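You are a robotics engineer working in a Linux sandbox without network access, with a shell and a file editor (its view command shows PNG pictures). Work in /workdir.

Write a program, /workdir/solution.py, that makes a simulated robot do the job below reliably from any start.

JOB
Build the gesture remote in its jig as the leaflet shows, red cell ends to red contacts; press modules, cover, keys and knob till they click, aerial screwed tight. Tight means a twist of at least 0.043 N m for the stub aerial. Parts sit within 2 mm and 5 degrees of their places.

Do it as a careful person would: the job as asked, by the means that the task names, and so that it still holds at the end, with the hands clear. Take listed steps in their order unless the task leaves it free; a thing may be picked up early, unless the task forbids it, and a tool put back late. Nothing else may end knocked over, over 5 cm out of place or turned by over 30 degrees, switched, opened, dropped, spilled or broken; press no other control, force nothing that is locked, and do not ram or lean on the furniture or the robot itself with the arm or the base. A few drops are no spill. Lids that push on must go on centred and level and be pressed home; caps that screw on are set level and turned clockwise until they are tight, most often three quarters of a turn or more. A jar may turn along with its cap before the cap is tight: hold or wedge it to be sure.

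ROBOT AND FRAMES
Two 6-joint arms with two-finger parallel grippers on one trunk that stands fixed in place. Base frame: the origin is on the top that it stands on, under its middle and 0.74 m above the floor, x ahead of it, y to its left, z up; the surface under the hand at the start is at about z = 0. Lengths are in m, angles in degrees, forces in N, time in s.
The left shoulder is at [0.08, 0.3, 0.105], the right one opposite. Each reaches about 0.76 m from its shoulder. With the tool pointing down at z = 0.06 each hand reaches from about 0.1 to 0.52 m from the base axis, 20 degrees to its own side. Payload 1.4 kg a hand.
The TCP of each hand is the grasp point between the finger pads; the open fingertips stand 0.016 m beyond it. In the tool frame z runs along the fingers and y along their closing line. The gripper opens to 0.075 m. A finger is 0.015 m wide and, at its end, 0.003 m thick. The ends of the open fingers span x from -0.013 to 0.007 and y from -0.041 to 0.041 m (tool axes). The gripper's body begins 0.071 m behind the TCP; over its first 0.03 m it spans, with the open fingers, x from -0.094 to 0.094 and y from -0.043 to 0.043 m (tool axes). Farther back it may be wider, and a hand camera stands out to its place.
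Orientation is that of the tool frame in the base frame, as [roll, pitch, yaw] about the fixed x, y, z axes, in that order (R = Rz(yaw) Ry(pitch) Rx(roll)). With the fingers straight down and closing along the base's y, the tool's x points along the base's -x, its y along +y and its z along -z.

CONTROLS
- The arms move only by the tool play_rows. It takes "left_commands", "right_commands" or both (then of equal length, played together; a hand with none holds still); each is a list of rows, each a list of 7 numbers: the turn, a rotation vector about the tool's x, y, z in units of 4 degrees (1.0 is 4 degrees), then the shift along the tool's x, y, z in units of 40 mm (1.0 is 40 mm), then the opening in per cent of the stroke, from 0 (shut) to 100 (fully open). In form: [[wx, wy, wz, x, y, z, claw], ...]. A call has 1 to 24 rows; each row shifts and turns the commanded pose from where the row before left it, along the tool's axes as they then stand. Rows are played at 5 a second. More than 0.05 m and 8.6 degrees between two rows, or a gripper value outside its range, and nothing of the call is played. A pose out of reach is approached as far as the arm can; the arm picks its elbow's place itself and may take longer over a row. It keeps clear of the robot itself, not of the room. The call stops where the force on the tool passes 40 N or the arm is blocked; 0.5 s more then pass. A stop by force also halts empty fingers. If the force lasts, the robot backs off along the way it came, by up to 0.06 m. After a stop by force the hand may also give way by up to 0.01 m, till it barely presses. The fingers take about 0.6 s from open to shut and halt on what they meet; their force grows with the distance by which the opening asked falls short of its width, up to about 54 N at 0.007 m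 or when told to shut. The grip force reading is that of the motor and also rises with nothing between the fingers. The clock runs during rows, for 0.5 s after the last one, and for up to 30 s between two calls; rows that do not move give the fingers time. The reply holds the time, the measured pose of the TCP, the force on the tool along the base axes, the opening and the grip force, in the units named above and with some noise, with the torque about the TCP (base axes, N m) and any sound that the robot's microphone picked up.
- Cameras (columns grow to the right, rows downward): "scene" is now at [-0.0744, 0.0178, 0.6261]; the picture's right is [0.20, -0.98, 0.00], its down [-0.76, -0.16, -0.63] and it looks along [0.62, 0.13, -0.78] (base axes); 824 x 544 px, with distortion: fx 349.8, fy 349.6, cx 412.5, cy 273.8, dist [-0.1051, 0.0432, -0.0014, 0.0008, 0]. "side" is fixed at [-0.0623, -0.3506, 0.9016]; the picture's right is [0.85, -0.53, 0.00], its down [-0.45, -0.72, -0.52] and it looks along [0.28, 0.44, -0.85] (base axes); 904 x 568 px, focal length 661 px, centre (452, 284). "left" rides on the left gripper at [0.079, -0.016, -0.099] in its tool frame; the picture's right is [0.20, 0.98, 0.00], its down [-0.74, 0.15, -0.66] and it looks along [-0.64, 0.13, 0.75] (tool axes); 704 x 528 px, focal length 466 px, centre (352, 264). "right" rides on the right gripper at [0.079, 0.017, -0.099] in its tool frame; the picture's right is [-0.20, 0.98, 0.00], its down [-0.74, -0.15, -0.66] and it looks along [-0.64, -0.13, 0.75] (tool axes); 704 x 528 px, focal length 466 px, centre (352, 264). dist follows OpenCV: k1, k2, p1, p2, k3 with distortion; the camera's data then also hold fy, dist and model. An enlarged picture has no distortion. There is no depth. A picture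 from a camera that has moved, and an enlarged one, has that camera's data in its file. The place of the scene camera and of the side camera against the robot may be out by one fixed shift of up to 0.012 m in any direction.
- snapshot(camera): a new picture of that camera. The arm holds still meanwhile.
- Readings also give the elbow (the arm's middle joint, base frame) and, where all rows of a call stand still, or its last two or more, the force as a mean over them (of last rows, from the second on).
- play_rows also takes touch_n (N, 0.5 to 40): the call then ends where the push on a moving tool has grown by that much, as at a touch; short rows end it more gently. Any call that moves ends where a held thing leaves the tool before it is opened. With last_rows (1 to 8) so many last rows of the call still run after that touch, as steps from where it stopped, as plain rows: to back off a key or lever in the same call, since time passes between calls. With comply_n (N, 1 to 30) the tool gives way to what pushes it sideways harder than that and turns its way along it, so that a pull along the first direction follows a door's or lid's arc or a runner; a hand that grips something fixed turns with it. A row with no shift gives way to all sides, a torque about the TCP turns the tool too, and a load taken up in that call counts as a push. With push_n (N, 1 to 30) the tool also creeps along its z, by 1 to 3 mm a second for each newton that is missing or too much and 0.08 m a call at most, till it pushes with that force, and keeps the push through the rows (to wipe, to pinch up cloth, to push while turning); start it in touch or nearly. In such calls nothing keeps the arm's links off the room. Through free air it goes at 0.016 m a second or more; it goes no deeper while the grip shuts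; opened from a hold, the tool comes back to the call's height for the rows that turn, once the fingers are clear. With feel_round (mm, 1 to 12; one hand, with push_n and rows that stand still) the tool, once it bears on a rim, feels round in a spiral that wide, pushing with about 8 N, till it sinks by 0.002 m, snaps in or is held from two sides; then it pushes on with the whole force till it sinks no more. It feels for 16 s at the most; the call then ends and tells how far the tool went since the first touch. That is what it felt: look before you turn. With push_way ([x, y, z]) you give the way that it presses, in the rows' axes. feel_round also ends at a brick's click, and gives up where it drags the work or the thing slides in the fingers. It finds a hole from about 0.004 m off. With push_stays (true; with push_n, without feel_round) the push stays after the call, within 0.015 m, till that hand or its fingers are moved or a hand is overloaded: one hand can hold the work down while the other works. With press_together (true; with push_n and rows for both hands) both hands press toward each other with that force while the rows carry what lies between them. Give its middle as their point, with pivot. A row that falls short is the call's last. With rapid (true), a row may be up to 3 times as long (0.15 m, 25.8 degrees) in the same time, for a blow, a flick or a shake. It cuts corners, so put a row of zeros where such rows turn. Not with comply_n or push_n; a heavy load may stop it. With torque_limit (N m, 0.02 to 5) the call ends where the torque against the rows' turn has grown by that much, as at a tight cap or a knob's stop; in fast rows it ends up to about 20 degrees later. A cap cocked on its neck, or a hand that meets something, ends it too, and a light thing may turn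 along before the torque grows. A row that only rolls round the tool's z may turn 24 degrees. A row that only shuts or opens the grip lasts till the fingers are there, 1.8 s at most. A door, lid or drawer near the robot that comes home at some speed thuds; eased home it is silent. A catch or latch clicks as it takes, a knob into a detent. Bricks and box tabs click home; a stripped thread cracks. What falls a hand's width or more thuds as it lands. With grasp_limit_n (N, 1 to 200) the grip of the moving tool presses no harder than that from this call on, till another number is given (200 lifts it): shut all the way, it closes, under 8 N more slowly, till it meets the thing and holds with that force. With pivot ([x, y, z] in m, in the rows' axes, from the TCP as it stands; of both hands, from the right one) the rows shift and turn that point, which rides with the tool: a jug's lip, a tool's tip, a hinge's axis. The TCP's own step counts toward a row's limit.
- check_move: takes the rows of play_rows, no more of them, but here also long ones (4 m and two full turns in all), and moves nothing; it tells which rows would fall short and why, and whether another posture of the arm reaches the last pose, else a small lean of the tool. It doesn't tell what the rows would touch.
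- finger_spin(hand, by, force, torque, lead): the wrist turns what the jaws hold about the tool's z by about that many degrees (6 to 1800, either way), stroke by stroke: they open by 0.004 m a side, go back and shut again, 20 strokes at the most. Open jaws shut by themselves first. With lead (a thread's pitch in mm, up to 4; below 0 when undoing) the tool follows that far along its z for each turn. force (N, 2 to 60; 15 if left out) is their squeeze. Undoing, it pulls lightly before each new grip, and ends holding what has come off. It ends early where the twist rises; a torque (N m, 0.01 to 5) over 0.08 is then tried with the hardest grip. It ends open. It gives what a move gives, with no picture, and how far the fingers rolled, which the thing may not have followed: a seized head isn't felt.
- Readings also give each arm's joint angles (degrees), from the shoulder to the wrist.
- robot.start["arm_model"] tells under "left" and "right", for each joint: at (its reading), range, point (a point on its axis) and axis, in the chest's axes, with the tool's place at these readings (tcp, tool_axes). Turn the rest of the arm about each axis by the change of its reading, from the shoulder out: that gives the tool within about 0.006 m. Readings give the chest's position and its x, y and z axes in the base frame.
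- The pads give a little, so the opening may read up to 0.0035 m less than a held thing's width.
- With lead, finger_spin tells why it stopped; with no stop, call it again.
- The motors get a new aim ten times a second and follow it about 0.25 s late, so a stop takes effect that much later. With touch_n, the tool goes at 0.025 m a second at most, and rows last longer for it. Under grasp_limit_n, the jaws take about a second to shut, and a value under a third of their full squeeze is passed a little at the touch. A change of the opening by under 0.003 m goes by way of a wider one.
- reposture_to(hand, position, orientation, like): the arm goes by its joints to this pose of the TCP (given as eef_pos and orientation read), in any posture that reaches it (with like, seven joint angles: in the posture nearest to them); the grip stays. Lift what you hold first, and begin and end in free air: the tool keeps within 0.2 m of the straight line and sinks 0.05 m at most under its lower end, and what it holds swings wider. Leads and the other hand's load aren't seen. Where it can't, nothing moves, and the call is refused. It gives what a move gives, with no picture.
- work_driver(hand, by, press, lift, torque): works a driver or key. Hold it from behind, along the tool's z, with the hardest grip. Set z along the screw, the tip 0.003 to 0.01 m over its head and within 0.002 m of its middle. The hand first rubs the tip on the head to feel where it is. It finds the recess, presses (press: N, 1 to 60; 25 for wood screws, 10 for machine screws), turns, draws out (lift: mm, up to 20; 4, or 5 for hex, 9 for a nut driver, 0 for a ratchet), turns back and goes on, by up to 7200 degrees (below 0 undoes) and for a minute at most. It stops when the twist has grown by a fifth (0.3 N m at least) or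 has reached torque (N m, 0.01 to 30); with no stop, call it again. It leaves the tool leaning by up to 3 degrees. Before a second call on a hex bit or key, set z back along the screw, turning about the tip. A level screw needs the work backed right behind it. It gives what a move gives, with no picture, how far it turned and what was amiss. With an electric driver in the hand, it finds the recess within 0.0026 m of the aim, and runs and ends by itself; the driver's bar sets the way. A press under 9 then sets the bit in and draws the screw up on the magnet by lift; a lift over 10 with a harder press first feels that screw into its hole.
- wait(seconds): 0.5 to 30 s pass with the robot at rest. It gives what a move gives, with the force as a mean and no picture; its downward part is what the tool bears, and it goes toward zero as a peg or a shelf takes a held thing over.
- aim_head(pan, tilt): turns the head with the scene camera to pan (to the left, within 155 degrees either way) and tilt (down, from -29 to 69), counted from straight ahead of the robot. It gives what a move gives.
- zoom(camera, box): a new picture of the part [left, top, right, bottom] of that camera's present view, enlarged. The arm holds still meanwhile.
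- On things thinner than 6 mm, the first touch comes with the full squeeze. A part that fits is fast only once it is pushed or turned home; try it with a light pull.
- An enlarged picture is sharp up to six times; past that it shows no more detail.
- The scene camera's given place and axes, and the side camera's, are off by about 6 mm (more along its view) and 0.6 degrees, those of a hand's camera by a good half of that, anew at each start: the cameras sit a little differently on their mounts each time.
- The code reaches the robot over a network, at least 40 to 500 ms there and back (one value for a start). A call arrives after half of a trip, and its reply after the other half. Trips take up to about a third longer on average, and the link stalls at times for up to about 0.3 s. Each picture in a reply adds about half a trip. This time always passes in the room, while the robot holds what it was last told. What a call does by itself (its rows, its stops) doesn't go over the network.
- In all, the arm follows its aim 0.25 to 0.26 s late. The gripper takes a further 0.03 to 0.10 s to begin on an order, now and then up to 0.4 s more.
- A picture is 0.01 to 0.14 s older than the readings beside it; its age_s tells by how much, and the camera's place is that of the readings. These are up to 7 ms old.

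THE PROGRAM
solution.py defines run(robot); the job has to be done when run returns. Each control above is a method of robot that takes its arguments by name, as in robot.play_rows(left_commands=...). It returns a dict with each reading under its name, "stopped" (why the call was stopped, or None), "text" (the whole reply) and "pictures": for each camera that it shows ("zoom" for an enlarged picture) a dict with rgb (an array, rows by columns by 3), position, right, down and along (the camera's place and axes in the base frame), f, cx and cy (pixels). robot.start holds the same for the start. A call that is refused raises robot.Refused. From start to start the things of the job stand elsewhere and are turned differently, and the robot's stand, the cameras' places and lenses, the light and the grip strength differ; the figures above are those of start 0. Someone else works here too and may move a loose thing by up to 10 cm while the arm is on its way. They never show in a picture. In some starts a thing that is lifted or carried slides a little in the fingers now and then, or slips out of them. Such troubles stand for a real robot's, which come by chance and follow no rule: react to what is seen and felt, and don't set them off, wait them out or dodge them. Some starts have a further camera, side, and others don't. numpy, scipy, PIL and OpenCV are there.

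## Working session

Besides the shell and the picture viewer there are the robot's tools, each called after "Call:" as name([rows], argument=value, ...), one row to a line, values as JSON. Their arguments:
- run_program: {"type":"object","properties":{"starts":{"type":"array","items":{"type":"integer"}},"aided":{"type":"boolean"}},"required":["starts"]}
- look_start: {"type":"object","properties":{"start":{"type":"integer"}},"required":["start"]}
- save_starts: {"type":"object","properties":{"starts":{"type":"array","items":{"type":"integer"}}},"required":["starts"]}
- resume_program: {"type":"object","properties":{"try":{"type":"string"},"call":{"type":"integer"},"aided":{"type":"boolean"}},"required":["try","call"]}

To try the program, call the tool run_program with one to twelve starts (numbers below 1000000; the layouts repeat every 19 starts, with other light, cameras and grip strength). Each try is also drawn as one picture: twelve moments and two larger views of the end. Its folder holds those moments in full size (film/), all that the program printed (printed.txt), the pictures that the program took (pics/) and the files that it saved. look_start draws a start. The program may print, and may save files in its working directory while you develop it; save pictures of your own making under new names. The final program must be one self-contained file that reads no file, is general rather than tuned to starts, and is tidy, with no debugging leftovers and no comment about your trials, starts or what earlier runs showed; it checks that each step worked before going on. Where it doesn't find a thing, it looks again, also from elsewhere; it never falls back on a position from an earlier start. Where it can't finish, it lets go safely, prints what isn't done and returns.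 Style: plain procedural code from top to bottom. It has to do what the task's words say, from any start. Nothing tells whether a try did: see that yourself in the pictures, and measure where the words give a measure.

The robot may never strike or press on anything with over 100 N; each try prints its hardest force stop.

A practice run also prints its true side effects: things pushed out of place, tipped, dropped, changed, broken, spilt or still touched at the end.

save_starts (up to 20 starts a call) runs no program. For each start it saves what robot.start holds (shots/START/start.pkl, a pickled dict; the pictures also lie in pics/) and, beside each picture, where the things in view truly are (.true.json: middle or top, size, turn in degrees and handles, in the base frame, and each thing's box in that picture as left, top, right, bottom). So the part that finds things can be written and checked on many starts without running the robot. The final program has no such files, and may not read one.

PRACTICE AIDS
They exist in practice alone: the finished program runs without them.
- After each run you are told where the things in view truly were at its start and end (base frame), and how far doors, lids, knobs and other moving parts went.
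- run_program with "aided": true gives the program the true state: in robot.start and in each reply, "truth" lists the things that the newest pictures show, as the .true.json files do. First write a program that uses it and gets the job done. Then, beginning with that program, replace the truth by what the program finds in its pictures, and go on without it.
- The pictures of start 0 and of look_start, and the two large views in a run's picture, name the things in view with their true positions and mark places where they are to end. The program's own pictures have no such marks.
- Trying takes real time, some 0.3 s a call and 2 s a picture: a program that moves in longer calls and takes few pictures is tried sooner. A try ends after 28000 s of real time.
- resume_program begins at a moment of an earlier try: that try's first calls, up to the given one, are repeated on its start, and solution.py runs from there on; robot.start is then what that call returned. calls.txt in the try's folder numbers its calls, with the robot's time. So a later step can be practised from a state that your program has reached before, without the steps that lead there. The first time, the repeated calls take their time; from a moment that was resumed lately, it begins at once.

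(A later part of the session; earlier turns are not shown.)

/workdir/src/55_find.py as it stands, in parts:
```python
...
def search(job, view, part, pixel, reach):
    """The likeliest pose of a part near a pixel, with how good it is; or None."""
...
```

```bash
cd /workdir && diff /tmp/final_041.py solution.py | cut -c1-150
```

```text
694,695c694,695
<         trial = nudged(T, np.r_[0, 0, 0, UP * np.radians(twist)], carry(T, shape['middle']))
<         pixels = project(view, carry(trial, edges['points']))
---
>         choice = nudged(T, np.r_[0, 0, 0, UP * np.radians(twist)], carry(T, shape['middle']))
>         pixels = project(view, carry(choice, edges['points']))
703c703
<             best = (score.max(), nudged(trial, np.r_[0, 0, 0, rotation_vector(swing)], view['T'][:3, 3]))
---
>             best = (score.max(), nudged(choice, np.r_[0, 0, 0, rotation_vector(swing)], view['T'][:3, 3]))
1021,1023c1021,1023
<     trials = joints_for(arm, pose(spots, turn(across, -np.arange(0, 62, 2.0)[:, None]) @ T[:, :3, :3]))
<     fits = joint_room(trials) >= np.minimum(joint_room(q) - 0.01, 1.0)
<     return np.where(fits.any(0)[:, None], trials[fits.argmax(0), np.arange(len(q))], q)
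---
>     choices = joints_for(arm, pose(spots, turn(across, -np.arange(0, 62, 2.0)[:, None]) @ T[:, :3, :3]))
>     fits = joint_room(choices) >= np.minimum(joint_room(q) - 0.01, 1.0)
>     return np.where(fits.any(0)[:, None], choices[fits.argmax(0), np.arange(len(q))], q)
1294c1294
<     trials = np.stack(np.meshgrid(swivel + np.arange(-60, 61, 20), np.arange(-20, 61, 10), [0, lean],
---
>     choices = np.stack(np.meshgrid(swivel + np.arange(-60, 61, 20), np.arange(-20, 61, 10), [0, lean],
1296,1297c1296,1297
<     T = tool_pose(target, heading(target - arm['foot']) + trials[:, 0], trials[:, 1], trials[:, 2])
<     T = shifted(T, -trials[:, 3:] * (T[:, :3, :3] @ unit(np.array([-0.45, 0, 1]))) - 0.045 * T[:, :3, 0])
---
>     T = tool_pose(target, heading(target - arm['foot']) + choices[:, 0], choices[:, 1], choices[:, 2])
>     T = shifted(T, -choices[:, 3:] * (T[:, :3, :3] @ unit(np.array([-0.45, 0, 1]))) - 0.045 * T[:, :3, 0])
1303c1303
<     cost = np.where(clear, np.sum(((trials - wish) / [30, 15, 15, 0.05]) ** 2, 1), np.inf)
---
>     cost = np.where(clear, np.sum(((choices - wish) / [30, 15, 15, 0.05]) ** 2, 1), np.inf)
1501c1501
<     window, trials, chosen = pixel_window(pixel, cell, 16), [], []
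---
>     window, choices, chosen = pixel_window(pixel, cell, 16), [], []
1510,1512c1510,1512
<             trials.append((score * (1.15 if index == 0 else 1), index, R, pixel + (np.array(at) - slack) * cell))
<     trials.sort(key=lambda trial: -trial[0])
<     for score, index, R, middle in trials:
---
>             choices.append((score * (1.15 if index == 0 else 1), index, R, pixel + (np.array(at) - slack) * cell))
>     choices.sort(key=lambda choice: -choice[0])
>     for score, index, R, middle in choices:
1514c1514
<         if score > max(0.75 * trials[0][0], 0) and len(chosen) < 6 and len(alike) < 2 and all(
---
>         if score > max(0.75 * choices[0][0], 0) and len(chosen) < 6 and len(alike) < 2 and all(
1699,1700c1699,1700
<     trials = T @ pose(R=turn(axis, np.arange(360.0)))
<     return trials[trials[:, 2, 2 if part['kind'] == 'cell' else 0].argmax()] if abs(T[2, :3] @ axis) < 0.9 else T
---
>     choices = T @ pose(R=turn(axis, np.arange(360.0)))
>     return choices[choices[:, 2, 2 if part['kind'] == 'cell' else 0].argmax()] if abs(T[2, :3] @ axis) < 0.9 else T
2228,2229c2228
<     off = fit_at_place(job, view, part)
<     return off
---
>     return fit_at_place(job, view, part)
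2290,2291c2289
<     T, share, _ = fit_edges([view], part['shape'], shifted(goal, 1.5 * MM * UP), bench_things(job), goal,
<                             spread([0.5, 0.5, 3], 1), reaches)
---
>     T = fit_edges([view], part['shape'], shifted(goal, 1.5 * MM * UP), bench_things(job), goal, spread([0.5, 0.5, 3], 1), reaches)[0]
```

Call:
run_program(starts=[175,176,177,178,179,180,181,182,183,184,185,186])

```text
start 175: the program ran to its end; ended at 1579 s after 1024 calls; force stops 0; side effects: none; picture: runs/042_start175/film.png
truly, at the start (base frame, m): red-tipped cell middle [0.168, 0.166, 0.007], turned -53.0 degrees; red-tipped cell middle [0.153, 0.23, 0.007], turned -31.0 degrees; red-tipped cell middle [0.155, 0.211, 0.007], turned 146.0 degrees; main board middle [0.44, 0.175, 0.043], turned -90.0 degrees; tilt module middle [0.185, -0.418, 0.006], turned 28.0 degrees; screen module middle [0.25, -0.398, 0.012], turned -46.0 degrees; radio module middle [0.16, 0.058, 0.007], turned -26.0 degrees; buzzer middle [0.218, 0.222, 0.025], turned -163.0 degrees; remote cover middle [0.347, -0.23, 0.036], turned 13.0 degrees; blue key cap middle [0.247, -0.101, 0.024], turned 139.0 degrees; purple key cap middle [0.175, -0.193, 0.006], turned -34.0 degrees; yellow key cap middle [0.188, -0.269, 0.006], turned -61.0 degrees; green key cap middle [0.345, -0.393, 0.006], turned 41.0 degrees; red key cap middle [0.483, -0.164, 0.024], turned -39.0 degrees; white key cap middle [0.255, -0.067, 0.024], turned 36.0 degrees; speed knob middle [0.192, -0.085, 0.008], turned -54.0 degrees
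truly, at the end (base frame, m): red-tipped cell middle [0.35, -0.04, 0.028], turned 90.0 degrees; red-tipped cell middle [0.378, -0.041, 0.028], turned -90.0 degrees; red-tipped cell middle [0.322, -0.04, 0.028], turned -90.0 degrees; main board middle [0.35, -0.04, 0.052], turned -91.0 degrees; tilt module middle [0.38, 0.004, 0.045], turned 90.0 degrees; screen module middle [0.378, -0.041, 0.046], turned 89.0 degrees; buzzer middle [0.33, -0.007, 0.046], turned -180.0 degrees; remote cover middle [0.35, -0.04, 0.049], turned -90.0 degrees; blue key cap middle [0.346, -0.032, 0.064], turned 135.0 degrees; purple key cap middle [0.346, -0.062, 0.064], turned -33.0 degrees; yellow key cap middle [0.345, -0.092, 0.064], turned 26.0 degrees; green key cap middle [0.317, -0.032, 0.064], turned -136.0 degrees; red key cap middle [0.317, -0.062, 0.064], turned -36.0 degrees; white key cap middle [0.316, -0.092, 0.064], turned 33.0 degrees; speed knob middle [0.331, 0.02, 0.066], turned 169.0 degrees; stub aerial middle [0.383, -0.11, 0.098], turned -68.0 degrees
Trying again: the cell slipped from the fingers.
The remote is built.

start 176: the program ran to its end; ended at 1669 s after 944 calls; force stops 0; side effects: none; picture: runs/042_start176/film.png
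truly, at the start (base frame, m): red-tipped cell middle [0.157, 0.222, 0.007], turned 69.0 degrees; red-tipped cell middle [0.437, 0.15, 0.025], turned 110.0 degrees; red-tipped cell middle [0.394, 0.38, 0.025], turned 10.0 degrees; main board middle [0.315, 0.216, 0.037], turned 172.0 degrees; tilt module middle [0.51, 0.068, 0.024], turned 129.0 degrees; screen module middle [0.293, -0.304, 0.007], turned -17.0 degrees; radio module middle [0.331, -0.134, 0.025], turned 40.0 degrees; buzzer middle [0.346, -0.052, 0.025], turned 31.0 degrees; remote cover middle [0.44, -0.155, 0.036], turned -90.0 degrees; blue key cap middle [0.159, -0.214, 0.006], turned 12.0 degrees; purple key cap middle [0.172, -0.037, 0.006], turned 47.0 degrees; yellow key cap middle [0.254, 0.076, 0.024], turned -13.0 degrees; green key cap middle [0.187, 0.045, 0.006], turned 100.0 degrees; red key cap middle [0.188, -0.17, 0.006], turned -149.0 degrees; white key cap middle [0.36, -0.315, 0.006], turned -23.0 degrees; speed knob middle [0.262, 0.04, 0.026], turned -169.0 degrees
truly, at the end (base frame, m): red-tipped cell middle [0.35, 0.06, 0.028], turned 90.0 degrees; red-tipped cell middle [0.378, 0.06, 0.028], turned -90.0 degrees; main board middle [0.35, 0.06, 0.052], turned -91.0 degrees; screen module middle [0.378, 0.06, 0.046], turned 89.0 degrees; radio module middle [0.38, 0.017, 0.046], turned 90.0 degrees; buzzer middle [0.331, 0.094, 0.046], turned -90.0 degrees; remote cover middle [0.35, 0.06, 0.049], turned -90.0 degrees; blue key cap middle [0.346, 0.068, 0.064], turned -177.0 degrees; purple key cap middle [0.346, 0.038, 0.064], turned -122.0 degrees; yellow key cap middle [0.346, 0.008, 0.064], turned 149.0 degrees; green key cap middle [0.317, 0.069, 0.064], turned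 -179.0 degrees; red key cap middle [0.317, 0.039, 0.064], turned -75.0 degrees; white key cap middle [0.317, 0.009, 0.064], turned 38.0 degrees; speed knob middle [0.331, 0.121, 0.066], turned -153.0 degrees; stub aerial middle [0.383, -0.009, 0.098], turned 159.0 degrees; yellow duster middle [0.138, -0.672, 0.026], its own corners [[0.203, -0.739, 0.014], [0.099, -0.753, 0.009], [0.035, -0.614, 0.024], [0.228, -0.645, 0.019]], 29% lying open
Trying again: the cell slipped from the fingers.
Trying again: the screen module did not go in.
The remote is built.

start 177: the program ran to its end; ended at 1492 s after 928 calls; force stops 0; side effects: none; picture: runs/042_start177/film.png
truly, at the start (base frame, m): red-tipped cell middle [0.205, 0.135, 0.025], turned -74.0 degrees; red-tipped cell middle [0.222, 0.035, 0.025], turned 50.0 degrees; red-tipped cell middle [0.286, 0.299, 0.025], turned -168.0 degrees; main board middle [0.44, 0.275, 0.043], turned -90.0 degrees; tilt module middle [0.157, -0.038, 0.006], turned -164.0 degrees; screen module middle [0.159, -0.272, 0.007], turned -17.0 degrees; radio module middle [0.168, -0.128, 0.007], turned 38.0 degrees; buzzer middle [0.4, 0.389, 0.025], turned 42.0 degrees; remote cover middle [0.377, -0.23, 0.036], turned 87.0 degrees; blue key cap middle [0.26, -0.328, 0.006], turned 28.0 degrees; purple key cap middle [0.464, -0.132, 0.024], turned -91.0 degrees; yellow key cap middle [0.473, -0.033, 0.024], turned -101.0 degrees; green key cap middle [0.3, -0.113, 0.024], turned -60.0 degrees; red key cap middle [0.264, -0.024, 0.024], turned 37.0 degrees; white key cap middle [0.452, -0.081, 0.024], turned 89.0 degrees; speed knob middle [0.171, 0.227, 0.008], turned -57.0 degrees
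truly, at the end (base frame, m): red-tipped cell middle [0.378, 0.061, 0.028], turned -90.0 degrees; red-tipped cell middle [0.35, 0.061, 0.028], turned 90.0 degrees; red-tipped cell middle [0.322, 0.061, 0.028], turned -90.0 degrees; main board middle [0.35, 0.061, 0.052], turned -91.0 degrees; tilt module middle [0.381, 0.105, 0.045], turned 88.0 degrees; screen module middle [0.378, 0.06, 0.046], turned -91.0 degrees; radio module middle [0.38, 0.017, 0.046], turned -90.0 degrees; buzzer middle [0.33, 0.094, 0.046], turned 0.0 degrees; remote cover middle [0.35, 0.06, 0.049], turned -90.0 degrees; blue key cap middle [0.346, 0.069, 0.064], turned -67.0 degrees; purple key cap middle [0.346, 0.039, 0.064], turned -72.0 degrees; yellow key cap middle [0.346, 0.009, 0.064], turned 52.0 degrees; green key cap middle [0.317, 0.069, 0.064], turned 89.0 degrees; red key cap middle [0.317, 0.039, 0.064], turned 101.0 degrees; white key cap middle [0.317, 0.009, 0.064], turned -47.0 degrees; speed knob middle [0.331, 0.121, 0.066], turned 149.0 degrees
Trying again: the radio module turned in the fingers.
Trying again: the radio module slipped from the fingers.
The remote is built.

start 178: the program ran to its end; ended at 1381 s after 900 calls; force stops 0; side effects: none; picture: runs/042_start178/film.png
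truly, at the start (base frame, m): red-tipped cell middle [0.146, 0.222, 0.007], turned 165.0 degrees; red-tipped cell middle [0.142, -0.095, 0.007], turned 157.0 degrees; red-tipped cell middle [0.337, 0.341, 0.025], turned 59.0 degrees; main board middle [0.44, 0.275, 0.043], turned -90.0 degrees; tilt module middle [0.227, 0.207, 0.024], turned 45.0 degrees; screen module middle [0.182, 0.016, 0.009], turned -69.0 degrees; radio module middle [0.268, -0.226, 0.025], turned -2.0 degrees; buzzer middle [0.246, 0.108, 0.025], turned 175.0 degrees; remote cover middle [0.426, -0.14, 0.036], turned -107.0 degrees; blue key cap middle [0.357, -0.286, 0.008], turned -180.0 degrees; purple key cap middle [0.143, -0.135, 0.006], turned -87.0 degrees; yellow key cap middle [0.18, -0.13, 0.006], turned 157.0 degrees; green key cap middle [0.393, -0.275, 0.024], turned 171.0 degrees; red key cap middle [0.19, -0.224, 0.006], turned -96.0 degrees; white key cap middle [0.31, -0.261, 0.024], turned 35.0 degrees; speed knob middle [0.369, 0.418, 0.012], turned 3.0 degrees
truly, at the end (base frame, m): red-tipped cell middle [0.351, 0.061, 0.028], turned 90.0 degrees; red-tipped cell middle [0.323, 0.061, 0.028], turned -90.0 degrees; red-tipped cell middle [0.378, 0.061, 0.028], turned -90.0 degrees; main board middle [0.351, 0.061, 0.052], turned -90.0 degrees; tilt module middle [0.381, 0.106, 0.045], turned 88.0 degrees; screen module middle [0.379, 0.061, 0.046], turned 89.0 degrees; radio module middle [0.381, 0.018, 0.045], turned 89.0 degrees; buzzer middle [0.331, 0.094, 0.046], turned -1.0 degrees; remote cover middle [0.35, 0.06, 0.049], turned -90.0 degrees; blue key cap middle [0.347, 0.069, 0.064], turned 142.0 degrees; purple key cap middle [0.347, 0.039, 0.064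], turned -90.0 degrees; yellow key cap middle [0.347, 0.009, 0.064], turned -129.0 degrees; green key cap middle [0.318, 0.069, 0.064], turned 82.0 degrees; red key cap middle [0.318, 0.039, 0.064], turned -20.0 degrees; white key cap middle [0.318, 0.009, 0.064], turned -55.0 degrees; speed knob middle [0.331, 0.121, 0.066], turned 148.0 degrees
The remote is built.

start 179: the program ran to its end; ended at 1178 s after 791 calls; force stops 0; side effects: none; picture: runs/042_start179/film.png
truly, at the start (base frame, m): red-tipped cell middle [0.241, 0.341, 0.025], turned 178.0 degrees; red-tipped cell middle [0.161, -0.096, 0.007], turned 165.0 degrees; red-tipped cell middle [0.376, -0.134, 0.025], turned -70.0 degrees; main board middle [0.44, 0.225, 0.043], turned -90.0 degrees; tilt module middle [0.505, 0.08, 0.024], turned -69.0 degrees; screen module middle [0.438, -0.036, 0.025], turned 97.0 degrees; radio module middle [0.204, -0.368, 0.007], turned 111.0 degrees; buzzer middle [0.358, 0.329, 0.025], turned 82.0 degrees; remote cover middle [0.402, -0.342, 0.034], turned 131.0 degrees; blue key cap middle [0.242, -0.034, 0.024], turned 19.0 degrees; purple key cap middle [0.224, -0.173, 0.024], turned -25.0 degrees; yellow key cap middle [0.487, -0.218, 0.024], turned 105.0 degrees; green key cap middle [0.285, -0.343, 0.006], turned 148.0 degrees; red key cap middle [0.485, -0.142, 0.024], turned 123.0 degrees; white key cap middle [0.176, -0.06, 0.006], turned -168.0 degrees; speed knob middle [0.369, 0.294, 0.026], turned -81.0 degrees
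truly, at the end (base frame, m): red-tipped cell middle [0.35, 0.01, 0.028], turned 90.0 degrees; red-tipped cell middle [0.322, 0.01, 0.028], turned -91.0 degrees; red-tipped cell middle [0.378, 0.011, 0.028], turned -90.0 degrees; main board middle [0.35, 0.011, 0.052], turned -91.0 degrees; tilt module middle [0.381, 0.055, 0.045], turned -91.0 degrees; screen module middle [0.378, 0.01, 0.046], turned 89.0 degrees; radio module middle [0.38, -0.033, 0.046], turned -90.0 degrees; buzzer middle [0.33, 0.044, 0.046], turned -91.0 degrees; remote cover middle [0.35, 0.01, 0.049], turned -91.0 degrees; blue key cap middle [0.346, 0.019, 0.064], turned -25.0 degrees; purple key cap middle [0.346, -0.011, 0.064], turned 51.0 degrees; yellow key cap middle [0.346, -0.041, 0.064], turned 138.0 degrees; green key cap middle [0.317, 0.019, 0.064], turned 40.0 degrees; red key cap middle [0.317, -0.011, 0.064], turned 5.0 degrees; white key cap middle [0.317, -0.041, 0.064], turned -4.0 degrees; speed knob middle [0.331, 0.071, 0.066], turned 84.0 degrees
The remote is built.

start 180: the program ran to its end; ended at 1642 s after 1002 calls; force stops 0; side effects: none; picture: runs/042_start180/film.png
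truly, at the start (base frame, m): red-tipped cell middle [0.162, -0.039, 0.007], turned -82.0 degrees; red-tipped cell middle [0.457, -0.24, 0.025], turned 8.0 degrees; red-tipped cell middle [0.133, -0.164, 0.007], turned 136.0 degrees; main board middle [0.44, 0.075, 0.043], turned -90.0 degrees; tilt module middle [0.166, 0.03, 0.006], turned -72.0 degrees; screen module middle [0.247, -0.202, 0.025], turned -48.0 degrees; radio module middle [0.245, -0.087, 0.025], turned -20.0 degrees; buzzer middle [0.481, -0.128, 0.025], turned 150.0 degrees; remote cover middle [0.44, -0.355, 0.036], turned -90.0 degrees; blue key cap middle [0.177, -0.448, 0.006], turned 119.0 degrees; purple key cap middle [0.188, -0.298, 0.008], turned 86.0 degrees; yellow key cap middle [0.428, -0.491, 0.008], turned 38.0 degrees; green key cap middle [0.194, -0.358, 0.006], turned 117.0 degrees; red key cap middle [0.244, -0.545, 0.006], turned 107.0 degrees; white key cap middle [0.345, -0.44, 0.024], turned 30.0 degrees; speed knob middle [0.407, 0.198, 0.026], turned -162.0 degrees
truly, at the end (base frame, m): red-tipped cell middle [0.352, -0.139, 0.028], turned 90.0 degrees; red-tipped cell middle [0.38, -0.139, 0.028], turned -90.0 degrees; red-tipped cell middle [0.324, -0.139, 0.028], turned -90.0 degrees; main board middle [0.352, -0.139, 0.052], turned -90.0 degrees; tilt module middle [0.383, -0.094, 0.045], turned -90.0 degrees; screen module middle [0.38, -0.139, 0.046], turned 89.0 degrees; remote cover middle [0.352, -0.139, 0.049], turned -90.0 degrees; blue key cap middle [0.348, -0.131, 0.064], turned 47.0 degrees; purple key cap middle [0.348, -0.161, 0.064], turned 95.0 degrees; yellow key cap middle [0.348, -0.191, 0.064], turned 82.0 degrees; green key cap middle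 [0.319, -0.131, 0.064], turned 174.0 degrees; red key cap middle [0.319, -0.161, 0.064], turned -35.0 degrees; white key cap middle [0.319, -0.191, 0.064], turned 32.0 degrees; speed knob middle [0.333, -0.079, 0.066], turned -113.0 degrees; stub aerial middle [0.386, -0.208, 0.098], turned -118.0 degrees; yellow duster middle [0.138, -0.872, 0.026], its own corners [[0.203, -0.939, 0.014], [0.099, -0.953, 0.009], [0.035, -0.814, 0.024], [0.228, -0.845, 0.019]], 29% lying open
Trying again: the radio module is not where it was.
Trying again: the fingers did not get round the buzzer.
Trying again: the yellow key was cornered.
Trying again: the green key was cornered.
Trying again: the green key was cornered.
Trying again: the green key was cornered.
Trying again: the fingers did not get round the green key.
Trying again: the fingers did not get round the green key.
Trying again: the fingers did not get round the green key.
Trying again: the green key was cornered.
The remote is built.

start 181: the program ran to its end; ended at 2592 s after 1423 calls; force stops 0; side effects: none; picture: runs/042_start181/film.png
truly, at the start (base frame, m): red-tipped cell middle [0.28, -0.213, 0.025], turned 131.0 degrees; red-tipped cell middle [0.287, 0.189, 0.025], turned 126.0 degrees; red-tipped cell middle [0.113, 0.306, 0.007], turned -105.0 degrees; main board middle [0.44, 0.175, 0.043], turned -90.0 degrees; tilt module middle [0.142, -0.062, 0.006], turned -25.0 degrees; screen module middle [0.177, -0.173, 0.009], turned 148.0 degrees; radio module middle [0.5, 0.006, 0.025], turned 148.0 degrees; buzzer middle [0.319, 0.282, 0.025], turned 118.0 degrees; remote cover middle [0.433, -0.294, 0.036], turned 7.0 degrees; blue key cap middle [0.215, -0.018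, 0.024], turned -26.0 degrees; purple key cap middle [0.348, -0.429, 0.006], turned 78.0 degrees; yellow key cap middle [0.211, -0.362, 0.024], turned 82.0 degrees; green key cap middle [0.346, -0.173, 0.024], turned 113.0 degrees; red key cap middle [0.218, -0.12, 0.024], turned 124.0 degrees; white key cap middle [0.217, -0.268, 0.024], turned -47.0 degrees; speed knob middle [0.165, 0.209, 0.008], turned 134.0 degrees
truly, at the end (base frame, m): red-tipped cell middle [0.351, -0.04, 0.028], turned 90.0 degrees; red-tipped cell middle [0.323, -0.039, 0.028], turned -90.0 degrees; main board middle [0.351, -0.039, 0.052], turned -90.0 degrees; tilt module middle [0.381, 0.006, 0.045], turned 92.0 degrees; screen module middle [0.379, -0.039, 0.046], turned -90.0 degrees; radio module middle [0.381, -0.082, 0.046], turned 90.0 degrees; buzzer middle [0.331, -0.006, 0.046], turned -178.0 degrees; remote cover middle [0.351, -0.04, 0.049], turned -90.0 degrees; blue key cap middle [0.347, -0.031, 0.064], turned -23.0 degrees; purple key cap middle [0.347, -0.061, 0.064], turned 75.0 degrees; yellow key cap middle [0.347, -0.091, 0.064], turned -23.0 degrees; green key cap middle [0.318, -0.031, 0.064], turned 159.0 degrees; red key cap middle [0.318, -0.061, 0.064], turned -117.0 degrees; white key cap middle [0.318, -0.091, 0.064], turned 148.0 degrees; speed knob middle [0.331, 0.021, 0.066], turned 26.0 degrees; stub aerial middle [0.385, -0.108, 0.098], turned -71.0 degrees
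Trying again: no way to grip the cell.
Trying again: the cell was cornered.
Trying again: the screen module was cornered.
Trying again: the screen module was cornered.
Trying again: no way to grip the yellow key.
Trying again: the knob is not where it was.
The remote is built.

start 182: the program ran to its end; ended at 1328 s after 821 calls; force stops 0; side effects: none; picture: runs/042_start182/film.png
truly, at the start (base frame, m): red-tipped cell middle [0.404, 0.238, 0.007], turned -176.0 degrees; red-tipped cell middle [0.185, -0.236, 0.007], turned 75.0 degrees; red-tipped cell middle [0.239, 0.059, 0.025], turned -109.0 degrees; main board middle [0.44, -0.025, 0.043], turned -90.0 degrees; tilt module middle [0.345, -0.413, 0.024], turned 33.0 degrees; screen module middle [0.234, -0.366, 0.025], turned -131.0 degrees; radio module middle [0.292, -0.642, 0.007], turned 159.0 degrees; buzzer middle [0.146, -0.18, 0.007], turned 162.0 degrees; remote cover middle [0.44, -0.455, 0.036], turned -90.0 degrees; blue key cap middle [0.371, -0.349, 0.024], turned 89.0 degrees; purple key cap middle [0.274, -0.528, 0.024], turned 82.0 degrees; yellow key cap middle [0.332, -0.525, 0.024], turned -117.0 degrees; green key cap middle [0.181, -0.462, 0.006], turned 179.0 degrees; red key cap middle [0.428, -0.257, 0.024], turned -96.0 degrees; white key cap middle [0.329, -0.609, 0.006], turned 11.0 degrees; speed knob middle [0.15, 0.015, 0.008], turned -156.0 degrees
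truly, at the end (base frame, m): red-tipped cell middle [0.35, -0.24, 0.028], turned 90.0 degrees; red-tipped cell middle [0.322, -0.24, 0.028], turned -90.0 degrees; red-tipped cell middle [0.378, -0.24, 0.028], turned -90.0 degrees; main board middle [0.35, -0.24, 0.052], turned -90.0 degrees; tilt module middle [0.381, -0.195, 0.045], turned 92.0 degrees; screen module middle [0.378, -0.24, 0.046], turned 90.0 degrees; radio module middle [0.38, -0.283, 0.045], turned -90.0 degrees; remote cover middle [0.35, -0.24, 0.049], turned -90.0 degrees; blue key cap middle [0.346, -0.232, 0.064], turned 163.0 degrees; purple key cap middle [0.346, -0.262, 0.064], turned 82.0 degrees; yellow key cap middle [0.346, -0.292, 0.064], turned 156.0 degrees; green key cap middle [0.317, -0.232, 0.064], turned -5.0 degrees; red key cap middle [0.317, -0.262, 0.064], turned 0.0 degrees; white key cap middle [0.317, -0.292, 0.064], turned 179.0 degrees; speed knob middle [0.331, -0.18, 0.066], turned -157.0 degrees; stub aerial middle [0.384, -0.309, 0.098], turned -66.0 degrees
The remote is built.

start 183: the program ran to its end; ended at 1720 s after 896 calls; force stops 0; side effects: none; picture: runs/042_start183/film.png
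truly, at the start (base frame, m): red-tipped cell middle [0.142, 0.117, 0.007], turned -93.0 degrees; red-tipped cell middle [0.219, -0.025, 0.025], turned -116.0 degrees; red-tipped cell middle [0.449, -0.108, 0.025], turned -64.0 degrees; main board middle [0.44, 0.175, 0.043], turned -90.0 degrees; tilt module middle [0.278, -0.202, 0.024], turned 96.0 degrees; screen module middle [0.19, -0.23, 0.009], turned -88.0 degrees; radio module middle [0.266, 0.002, 0.025], turned -137.0 degrees; buzzer middle [0.502, -0.012, 0.025], turned -84.0 degrees; remote cover middle [0.44, -0.255, 0.036], turned -90.0 degrees; blue key cap middle [0.351, -0.187, 0.024], turned -48.0 degrees; purple key cap middle [0.295, -0.248, 0.024], turned -52.0 degrees; yellow key cap middle [0.244, -0.388, 0.008], turned 1.0 degrees; green key cap middle [0.178, -0.11, 0.006], turned 128.0 degrees; red key cap middle [0.287, -0.387, 0.008], turned -179.0 degrees; white key cap middle [0.289, -0.42, 0.006], turned -70.0 degrees; speed knob middle [0.179, 0.231, 0.008], turned -157.0 degrees
truly, at the end (base frame, m): red-tipped cell middle [0.322, -0.04, 0.028], turned -90.0 degrees; red-tipped cell middle [0.35, -0.04, 0.028], turned 90.0 degrees; red-tipped cell middle [0.378, -0.04, 0.028], turned -90.0 degrees; main board middle [0.35, -0.04, 0.052], turned -90.0 degrees; tilt module middle [0.381, 0.004, 0.045], turned 91.0 degrees; screen module middle [0.378, -0.041, 0.046], turned 89.0 degrees; radio module middle [0.38, -0.084, 0.045], turned -91.0 degrees; buzzer middle [0.331, -0.007, 0.046], turned 0.0 degrees; remote cover middle [0.35, -0.04, 0.049], turned -90.0 degrees; blue key cap middle [0.346, -0.032, 0.064], turned -140.0 degrees; purple key cap middle [0.346, -0.062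, 0.064], turned -57.0 degrees; yellow key cap middle [0.346, -0.092, 0.064], turned -120.0 degrees; green key cap middle [0.317, -0.032, 0.064], turned -49.0 degrees; red key cap middle [0.317, -0.062, 0.064], turned -14.0 degrees; white key cap middle [0.317, -0.092, 0.064], turned -68.0 degrees; speed knob middle [0.331, 0.02, 0.066], turned 96.0 degrees
Trying again: the buzzer is not where it was.
The remote is built.

start 184: the program ran to its end; ended at 1254 s after 878 calls; force stops 0; side effects: none; picture: runs/042_start184/film.png
truly, at the start (base frame, m): red-tipped cell middle [0.21, 0.077, 0.025], turned 170.0 degrees; red-tipped cell middle [0.232, -0.059, 0.025], turned -1.0 degrees; red-tipped cell middle [0.149, -0.104, 0.007], turned 163.0 degrees; main board middle [0.44, 0.175, 0.043], turned -90.0 degrees; tilt module middle [0.338, -0.266, 0.024], turned -94.0 degrees; screen module middle [0.343, -0.371, 0.025], turned -152.0 degrees; radio module middle [0.158, -0.169, 0.007], turned 64.0 degrees; buzzer middle [0.439, -0.11, 0.025], turned 2.0 degrees; remote cover middle [0.44, -0.255, 0.036], turned -90.0 degrees; blue key cap middle [0.32, -0.43, 0.006], turned 90.0 degrees; purple key cap middle [0.248, -0.088, 0.024], turned -94.0 degrees; yellow key cap middle [0.149, -0.068, 0.006], turned 81.0 degrees; green key cap middle [0.202, -0.414, 0.006], turned -83.0 degrees; red key cap middle [0.168, -0.384, 0.006], turned -41.0 degrees; white key cap middle [0.26, -0.387, 0.008], turned -175.0 degrees; speed knob middle [0.229, 0.106, 0.026], turned -49.0 degrees
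truly, at the end (base frame, m): red-tipped cell middle [0.378, -0.039, 0.028], turned -90.0 degrees; red-tipped cell middle [0.322, -0.039, 0.028], turned -90.0 degrees; red-tipped cell middle [0.35, -0.039, 0.028], turned 90.0 degrees; main board middle [0.35, -0.039, 0.052], turned -91.0 degrees; tilt module middle [0.381, 0.005, 0.045], turned -88.0 degrees; screen module middle [0.378, -0.04, 0.046], turned -90.0 degrees; radio module middle [0.38, -0.083, 0.045], turned -90.0 degrees; buzzer middle [0.33, -0.006, 0.046], turned 89.0 degrees; remote cover middle [0.35, -0.04, 0.049], turned -91.0 degrees; blue key cap middle [0.346, -0.031, 0.064], turned 86.0 degrees; purple key cap middle [0.346, -0.061, 0.064], turned -94.0 degrees; yellow key cap middle [0.345, -0.091, 0.064], turned 170.0 degrees; green key cap middle [0.317, -0.031, 0.064], turned 172.0 degrees; red key cap middle [0.317, -0.061, 0.064], turned -133.0 degrees; white key cap middle [0.316, -0.091, 0.064], turned 102.0 degrees; speed knob middle [0.331, 0.021, 0.066], turned -174.0 degrees
Trying again: the fingers missed the white key.
Trying again: the white key is not where it was.
Trying again: the white key was cornered.
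The remote is built.

start 185: the program ran to its end; ended at 1629 s after 1038 calls; force stops 0; side effects: none; picture: runs/042_start185/film.png
truly, at the start (base frame, m): red-tipped cell middle [0.194, 0.13, 0.019], turned -16.0 degrees; red-tipped cell middle [0.38, -0.168, 0.025], turned -54.0 degrees; red-tipped cell middle [0.328, 0.318, 0.017], turned -98.0 degrees; main board middle [0.44, 0.175, 0.043], turned -90.0 degrees; tilt module middle [0.188, -0.051, 0.006], turned 171.0 degrees; screen module middle [0.149, -0.172, 0.007], turned -95.0 degrees; radio module middle [0.238, -0.058, 0.025], turned 10.0 degrees; buzzer middle [0.38, 0.284, 0.025], turned 111.0 degrees; remote cover middle [0.416, -0.373, 0.036], turned 32.0 degrees; blue key cap middle [0.278, -0.236, 0.024], turned 119.0 degrees; purple key cap middle [0.176, 0.016, 0.006], turned 25.0 degrees; yellow key cap middle [0.14, -0.08, 0.006], turned 120.0 degrees; green key cap middle [0.218, -0.009, 0.024], turned 128.0 degrees; red key cap middle [0.328, -0.239, 0.024], turned 119.0 degrees; white key cap middle [0.191, -0.363, 0.006], turned 162.0 degrees; speed knob middle [0.156, 0.185, 0.008], turned 16.0 degrees
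truly, at the end (base frame, m): red-tipped cell middle [0.322, -0.04, 0.028], turned -90.0 degrees; red-tipped cell middle [0.378, -0.04, 0.028], turned -91.0 degrees; red-tipped cell middle [0.35, -0.04, 0.028], turned 90.0 degrees; main board middle [0.35, -0.04, 0.052], turned -90.0 degrees; tilt module middle [0.381, 0.004, 0.045], turned -89.0 degrees; screen module middle [0.378, -0.041, 0.046], turned -91.0 degrees; radio module middle [0.38, -0.084, 0.045], turned 90.0 degrees; buzzer middle [0.331, -0.007, 0.046], turned 90.0 degrees; remote cover middle [0.35, -0.04, 0.049], turned -90.0 degrees; blue key cap middle [0.346, -0.032, 0.064], turned 30.0 degrees; purple key cap middle [0.346, -0.062, 0.064], turned 24.0 degrees; yellow key cap middle [0.346, -0.092, 0.064], turned -148.0 degrees; green key cap middle [0.317, -0.032, 0.064], turned 126.0 degrees; red key cap middle [0.317, -0.062, 0.064], turned 122.0 degrees; white key cap middle [0.317, -0.092, 0.064], turned 101.0 degrees; speed knob middle [0.331, 0.02, 0.066], turned -152.0 degrees
The remote is built.

start 186: the program ran to its end; ended at 1219 s after 838 calls; force stops 0; side effects: none; picture: runs/042_start186/film.png
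truly, at the start (base frame, m): red-tipped cell middle [0.167, -0.171, 0.007], turned 153.0 degrees; red-tipped cell middle [0.353, 0.335, 0.025], turned -7.0 degrees; red-tipped cell middle [0.212, 0.043, 0.025], turned 103.0 degrees; main board middle [0.44, 0.225, 0.043], turned -90.0 degrees; tilt module middle [0.267, 0.033, 0.024], turned 1.0 degrees; screen module middle [0.252, -0.048, 0.025], turned -65.0 degrees; radio module middle [0.211, 0.108, 0.025], turned -6.0 degrees; buzzer middle [0.148, -0.038, 0.007], turned -157.0 degrees; remote cover middle [0.418, -0.229, 0.036], turned -4.0 degrees; blue key cap middle [0.513, -0.139, 0.024], turned -57.0 degrees; purple key cap middle [0.445, 0.016, 0.024], turned 159.0 degrees; yellow key cap middle [0.357, -0.132, 0.024], turned -15.0 degrees; green key cap middle [0.298, -0.347, 0.006], turned -172.0 degrees; red key cap middle [0.243, -0.3, 0.024], turned -113.0 degrees; white key cap middle [0.148, -0.09, 0.006], turned 118.0 degrees; speed knob middle [0.225, 0.374, 0.008], turned -162.0 degrees
truly, at the end (base frame, m): red-tipped cell middle [0.322, 0.01, 0.028], turned -90.0 degrees; red-tipped cell middle [0.378, 0.01, 0.028], turned -90.0 degrees; red-tipped cell middle [0.35, 0.01, 0.028], turned 90.0 degrees; main board middle [0.35, 0.011, 0.052], turned -91.0 degrees; tilt module middle [0.381, 0.055, 0.045], turned -92.0 degrees; screen module middle [0.378, 0.01, 0.047], turned -91.0 degrees; radio module middle [0.38, -0.033, 0.045], turned -91.0 degrees; buzzer middle [0.33, 0.044, 0.046], turned -91.0 degrees; remote cover middle [0.35, 0.01, 0.049], turned -90.0 degrees; blue key cap middle [0.346, 0.019, 0.064], turned -29.0 degrees; purple key cap middle [0.346, -0.011, 0.064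], turned -125.0 degrees; yellow key cap middle [0.345, -0.041, 0.064], turned 74.0 degrees; green key cap middle [0.317, 0.019, 0.064], turned -93.0 degrees; red key cap middle [0.317, -0.011, 0.064], turned 8.0 degrees; white key cap middle [0.316, -0.041, 0.064], turned -1.0 degrees; speed knob middle [0.331, 0.071, 0.066], turned -133.0 degrees
The remote is built.
```

```bash
cd /workdir && ls runs/042_start175 runs/042_start175/film | head -40; python -c "
from PIL import Image
import glob
for f in sorted(glob.glob('runs/042_start175/film/*'))[-3:]+['runs/042_start175/film.png']: print(f, Image.open(f).size if f.endswith(('png','jpg')) else '')
"; ls runs/042_start175/pics | wc -l; ls runs/042_start175/pics | tail -5
```

```text
runs/042_start175:
calls.txt
film
film.png
pics
printed.txt
solution.py

runs/042_start175/film:
00_0s.png
01_33s.png
02_89s.png
03_156s.png
04_245s.png
05_375s.png
06_520s.png
07_681s.png
08_848s.png
09_1043s.png
10_1287s.png
11_1579s.png
runs/042_start175/film/09_1043s.png (640, 400)
runs/042_start175/film/10_1287s.png (640, 400)
runs/042_start175/film/11_1579s.png (640, 400)
runs/042_start175/film.png (1280, 1000)
390
928_zoom.png
935_right.json
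935_right.png
936_zoom.json
936_zoom.png
```

View /workdir/runs/042_start181/film.png

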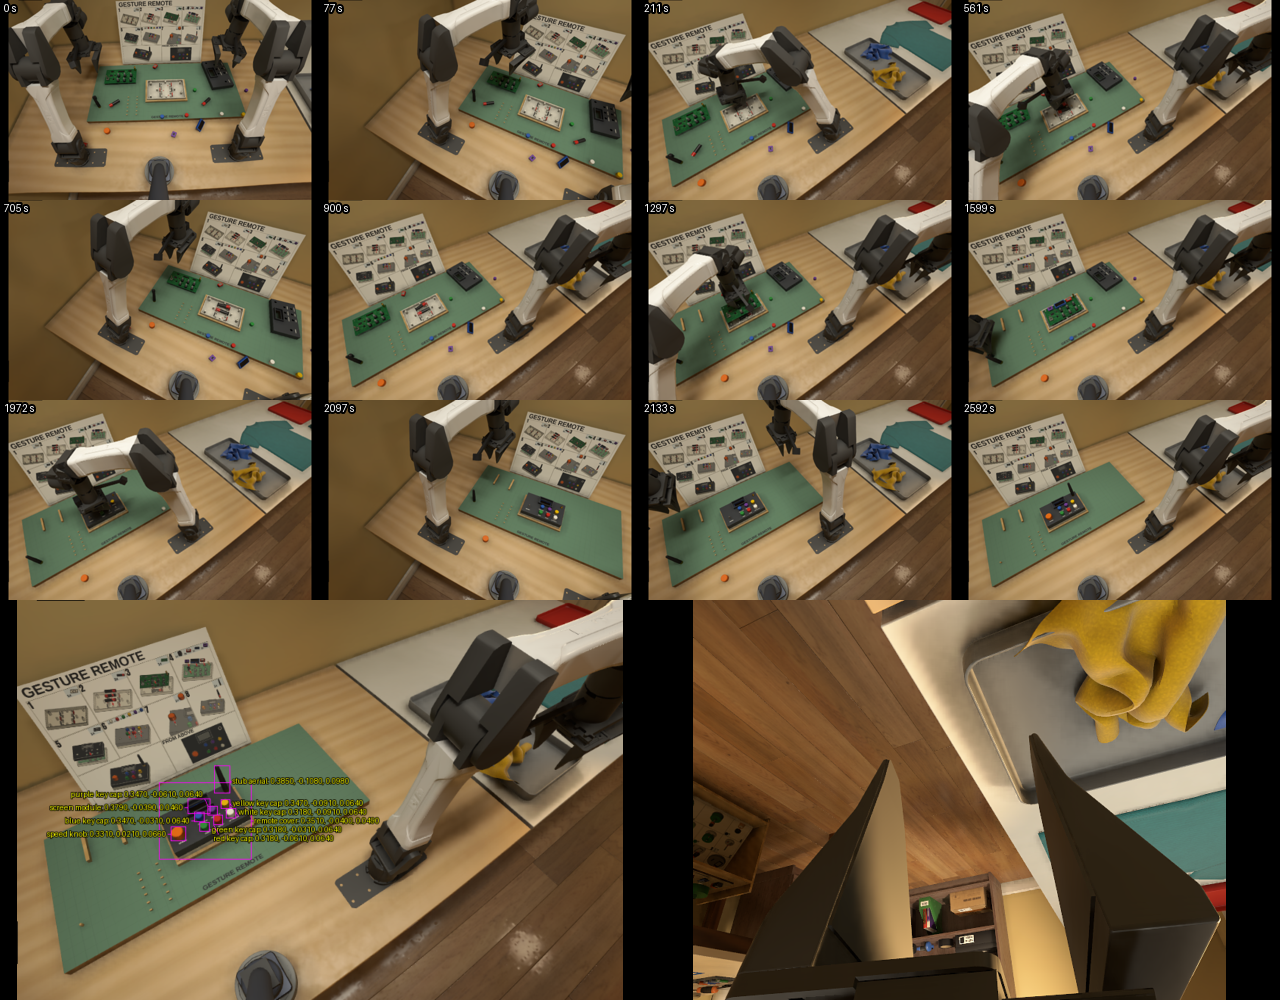

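```bash
cd /workdir && python - <<'E'
from PIL import Image, ImageDraw
import glob,re
W,H=440,330
sheet=Image.new('RGB',(W*4,H*3))
for i,s in enumerate(range(175,187)):
    fs=[f for f in glob.glob(f'runs/042_start{s}/pics/*.png') if re.search('(left|right)',f)]
    f=max(fs,key=lambda f:int(f.split('/')[-1].split('_')[0]))
    im=Image.open(f).convert('RGB').resize((W,H)); ImageDraw.Draw(im).text((4,4),f'{s} {f.split("/")[-1]}',fill='yellow')
    sheet.paste(im,(i%4*W,i//4*H))
sheet.save('/tmp/a.png')
E
tail -30 runs/042_start186/calls.txt | cut -c1-260
```

```text
809 1171.9 s play_rows
810 1173.0 s play_rows
811 1175.0 s play_rows
812 1176.8 s play_rows
813 1178.5 s play_rows
814 1180.3 s play_rows
815 1181.5 s play_rows
816 1185.2 s play_rows
817 1186.4 s play_rows
818 1187.5 s play_rows
819 1188.7 s play_rows
820 1190.7 s play_rows
821 1192.5 s play_rows
822 1194.2 s play_rows
823 1196.0 s play_rows
824 1197.2 s play_rows
825 1200.9 s play_rows
826 1202.1 s play_rows
827 1203.2 s play_rows
828 1204.4 s play_rows
829 1204.5 s snapshot
830 1204.8 s zoom
831 1206.1 s play_rows
832 1208.9 s play_rows
833 1209.0 s snapshot
834 1209.3 s zoom
835 1215.1 s play_rows
836 1217.1 s play_rows
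837 1218.3 s play_rows
838 1219.4 s play_rows
```

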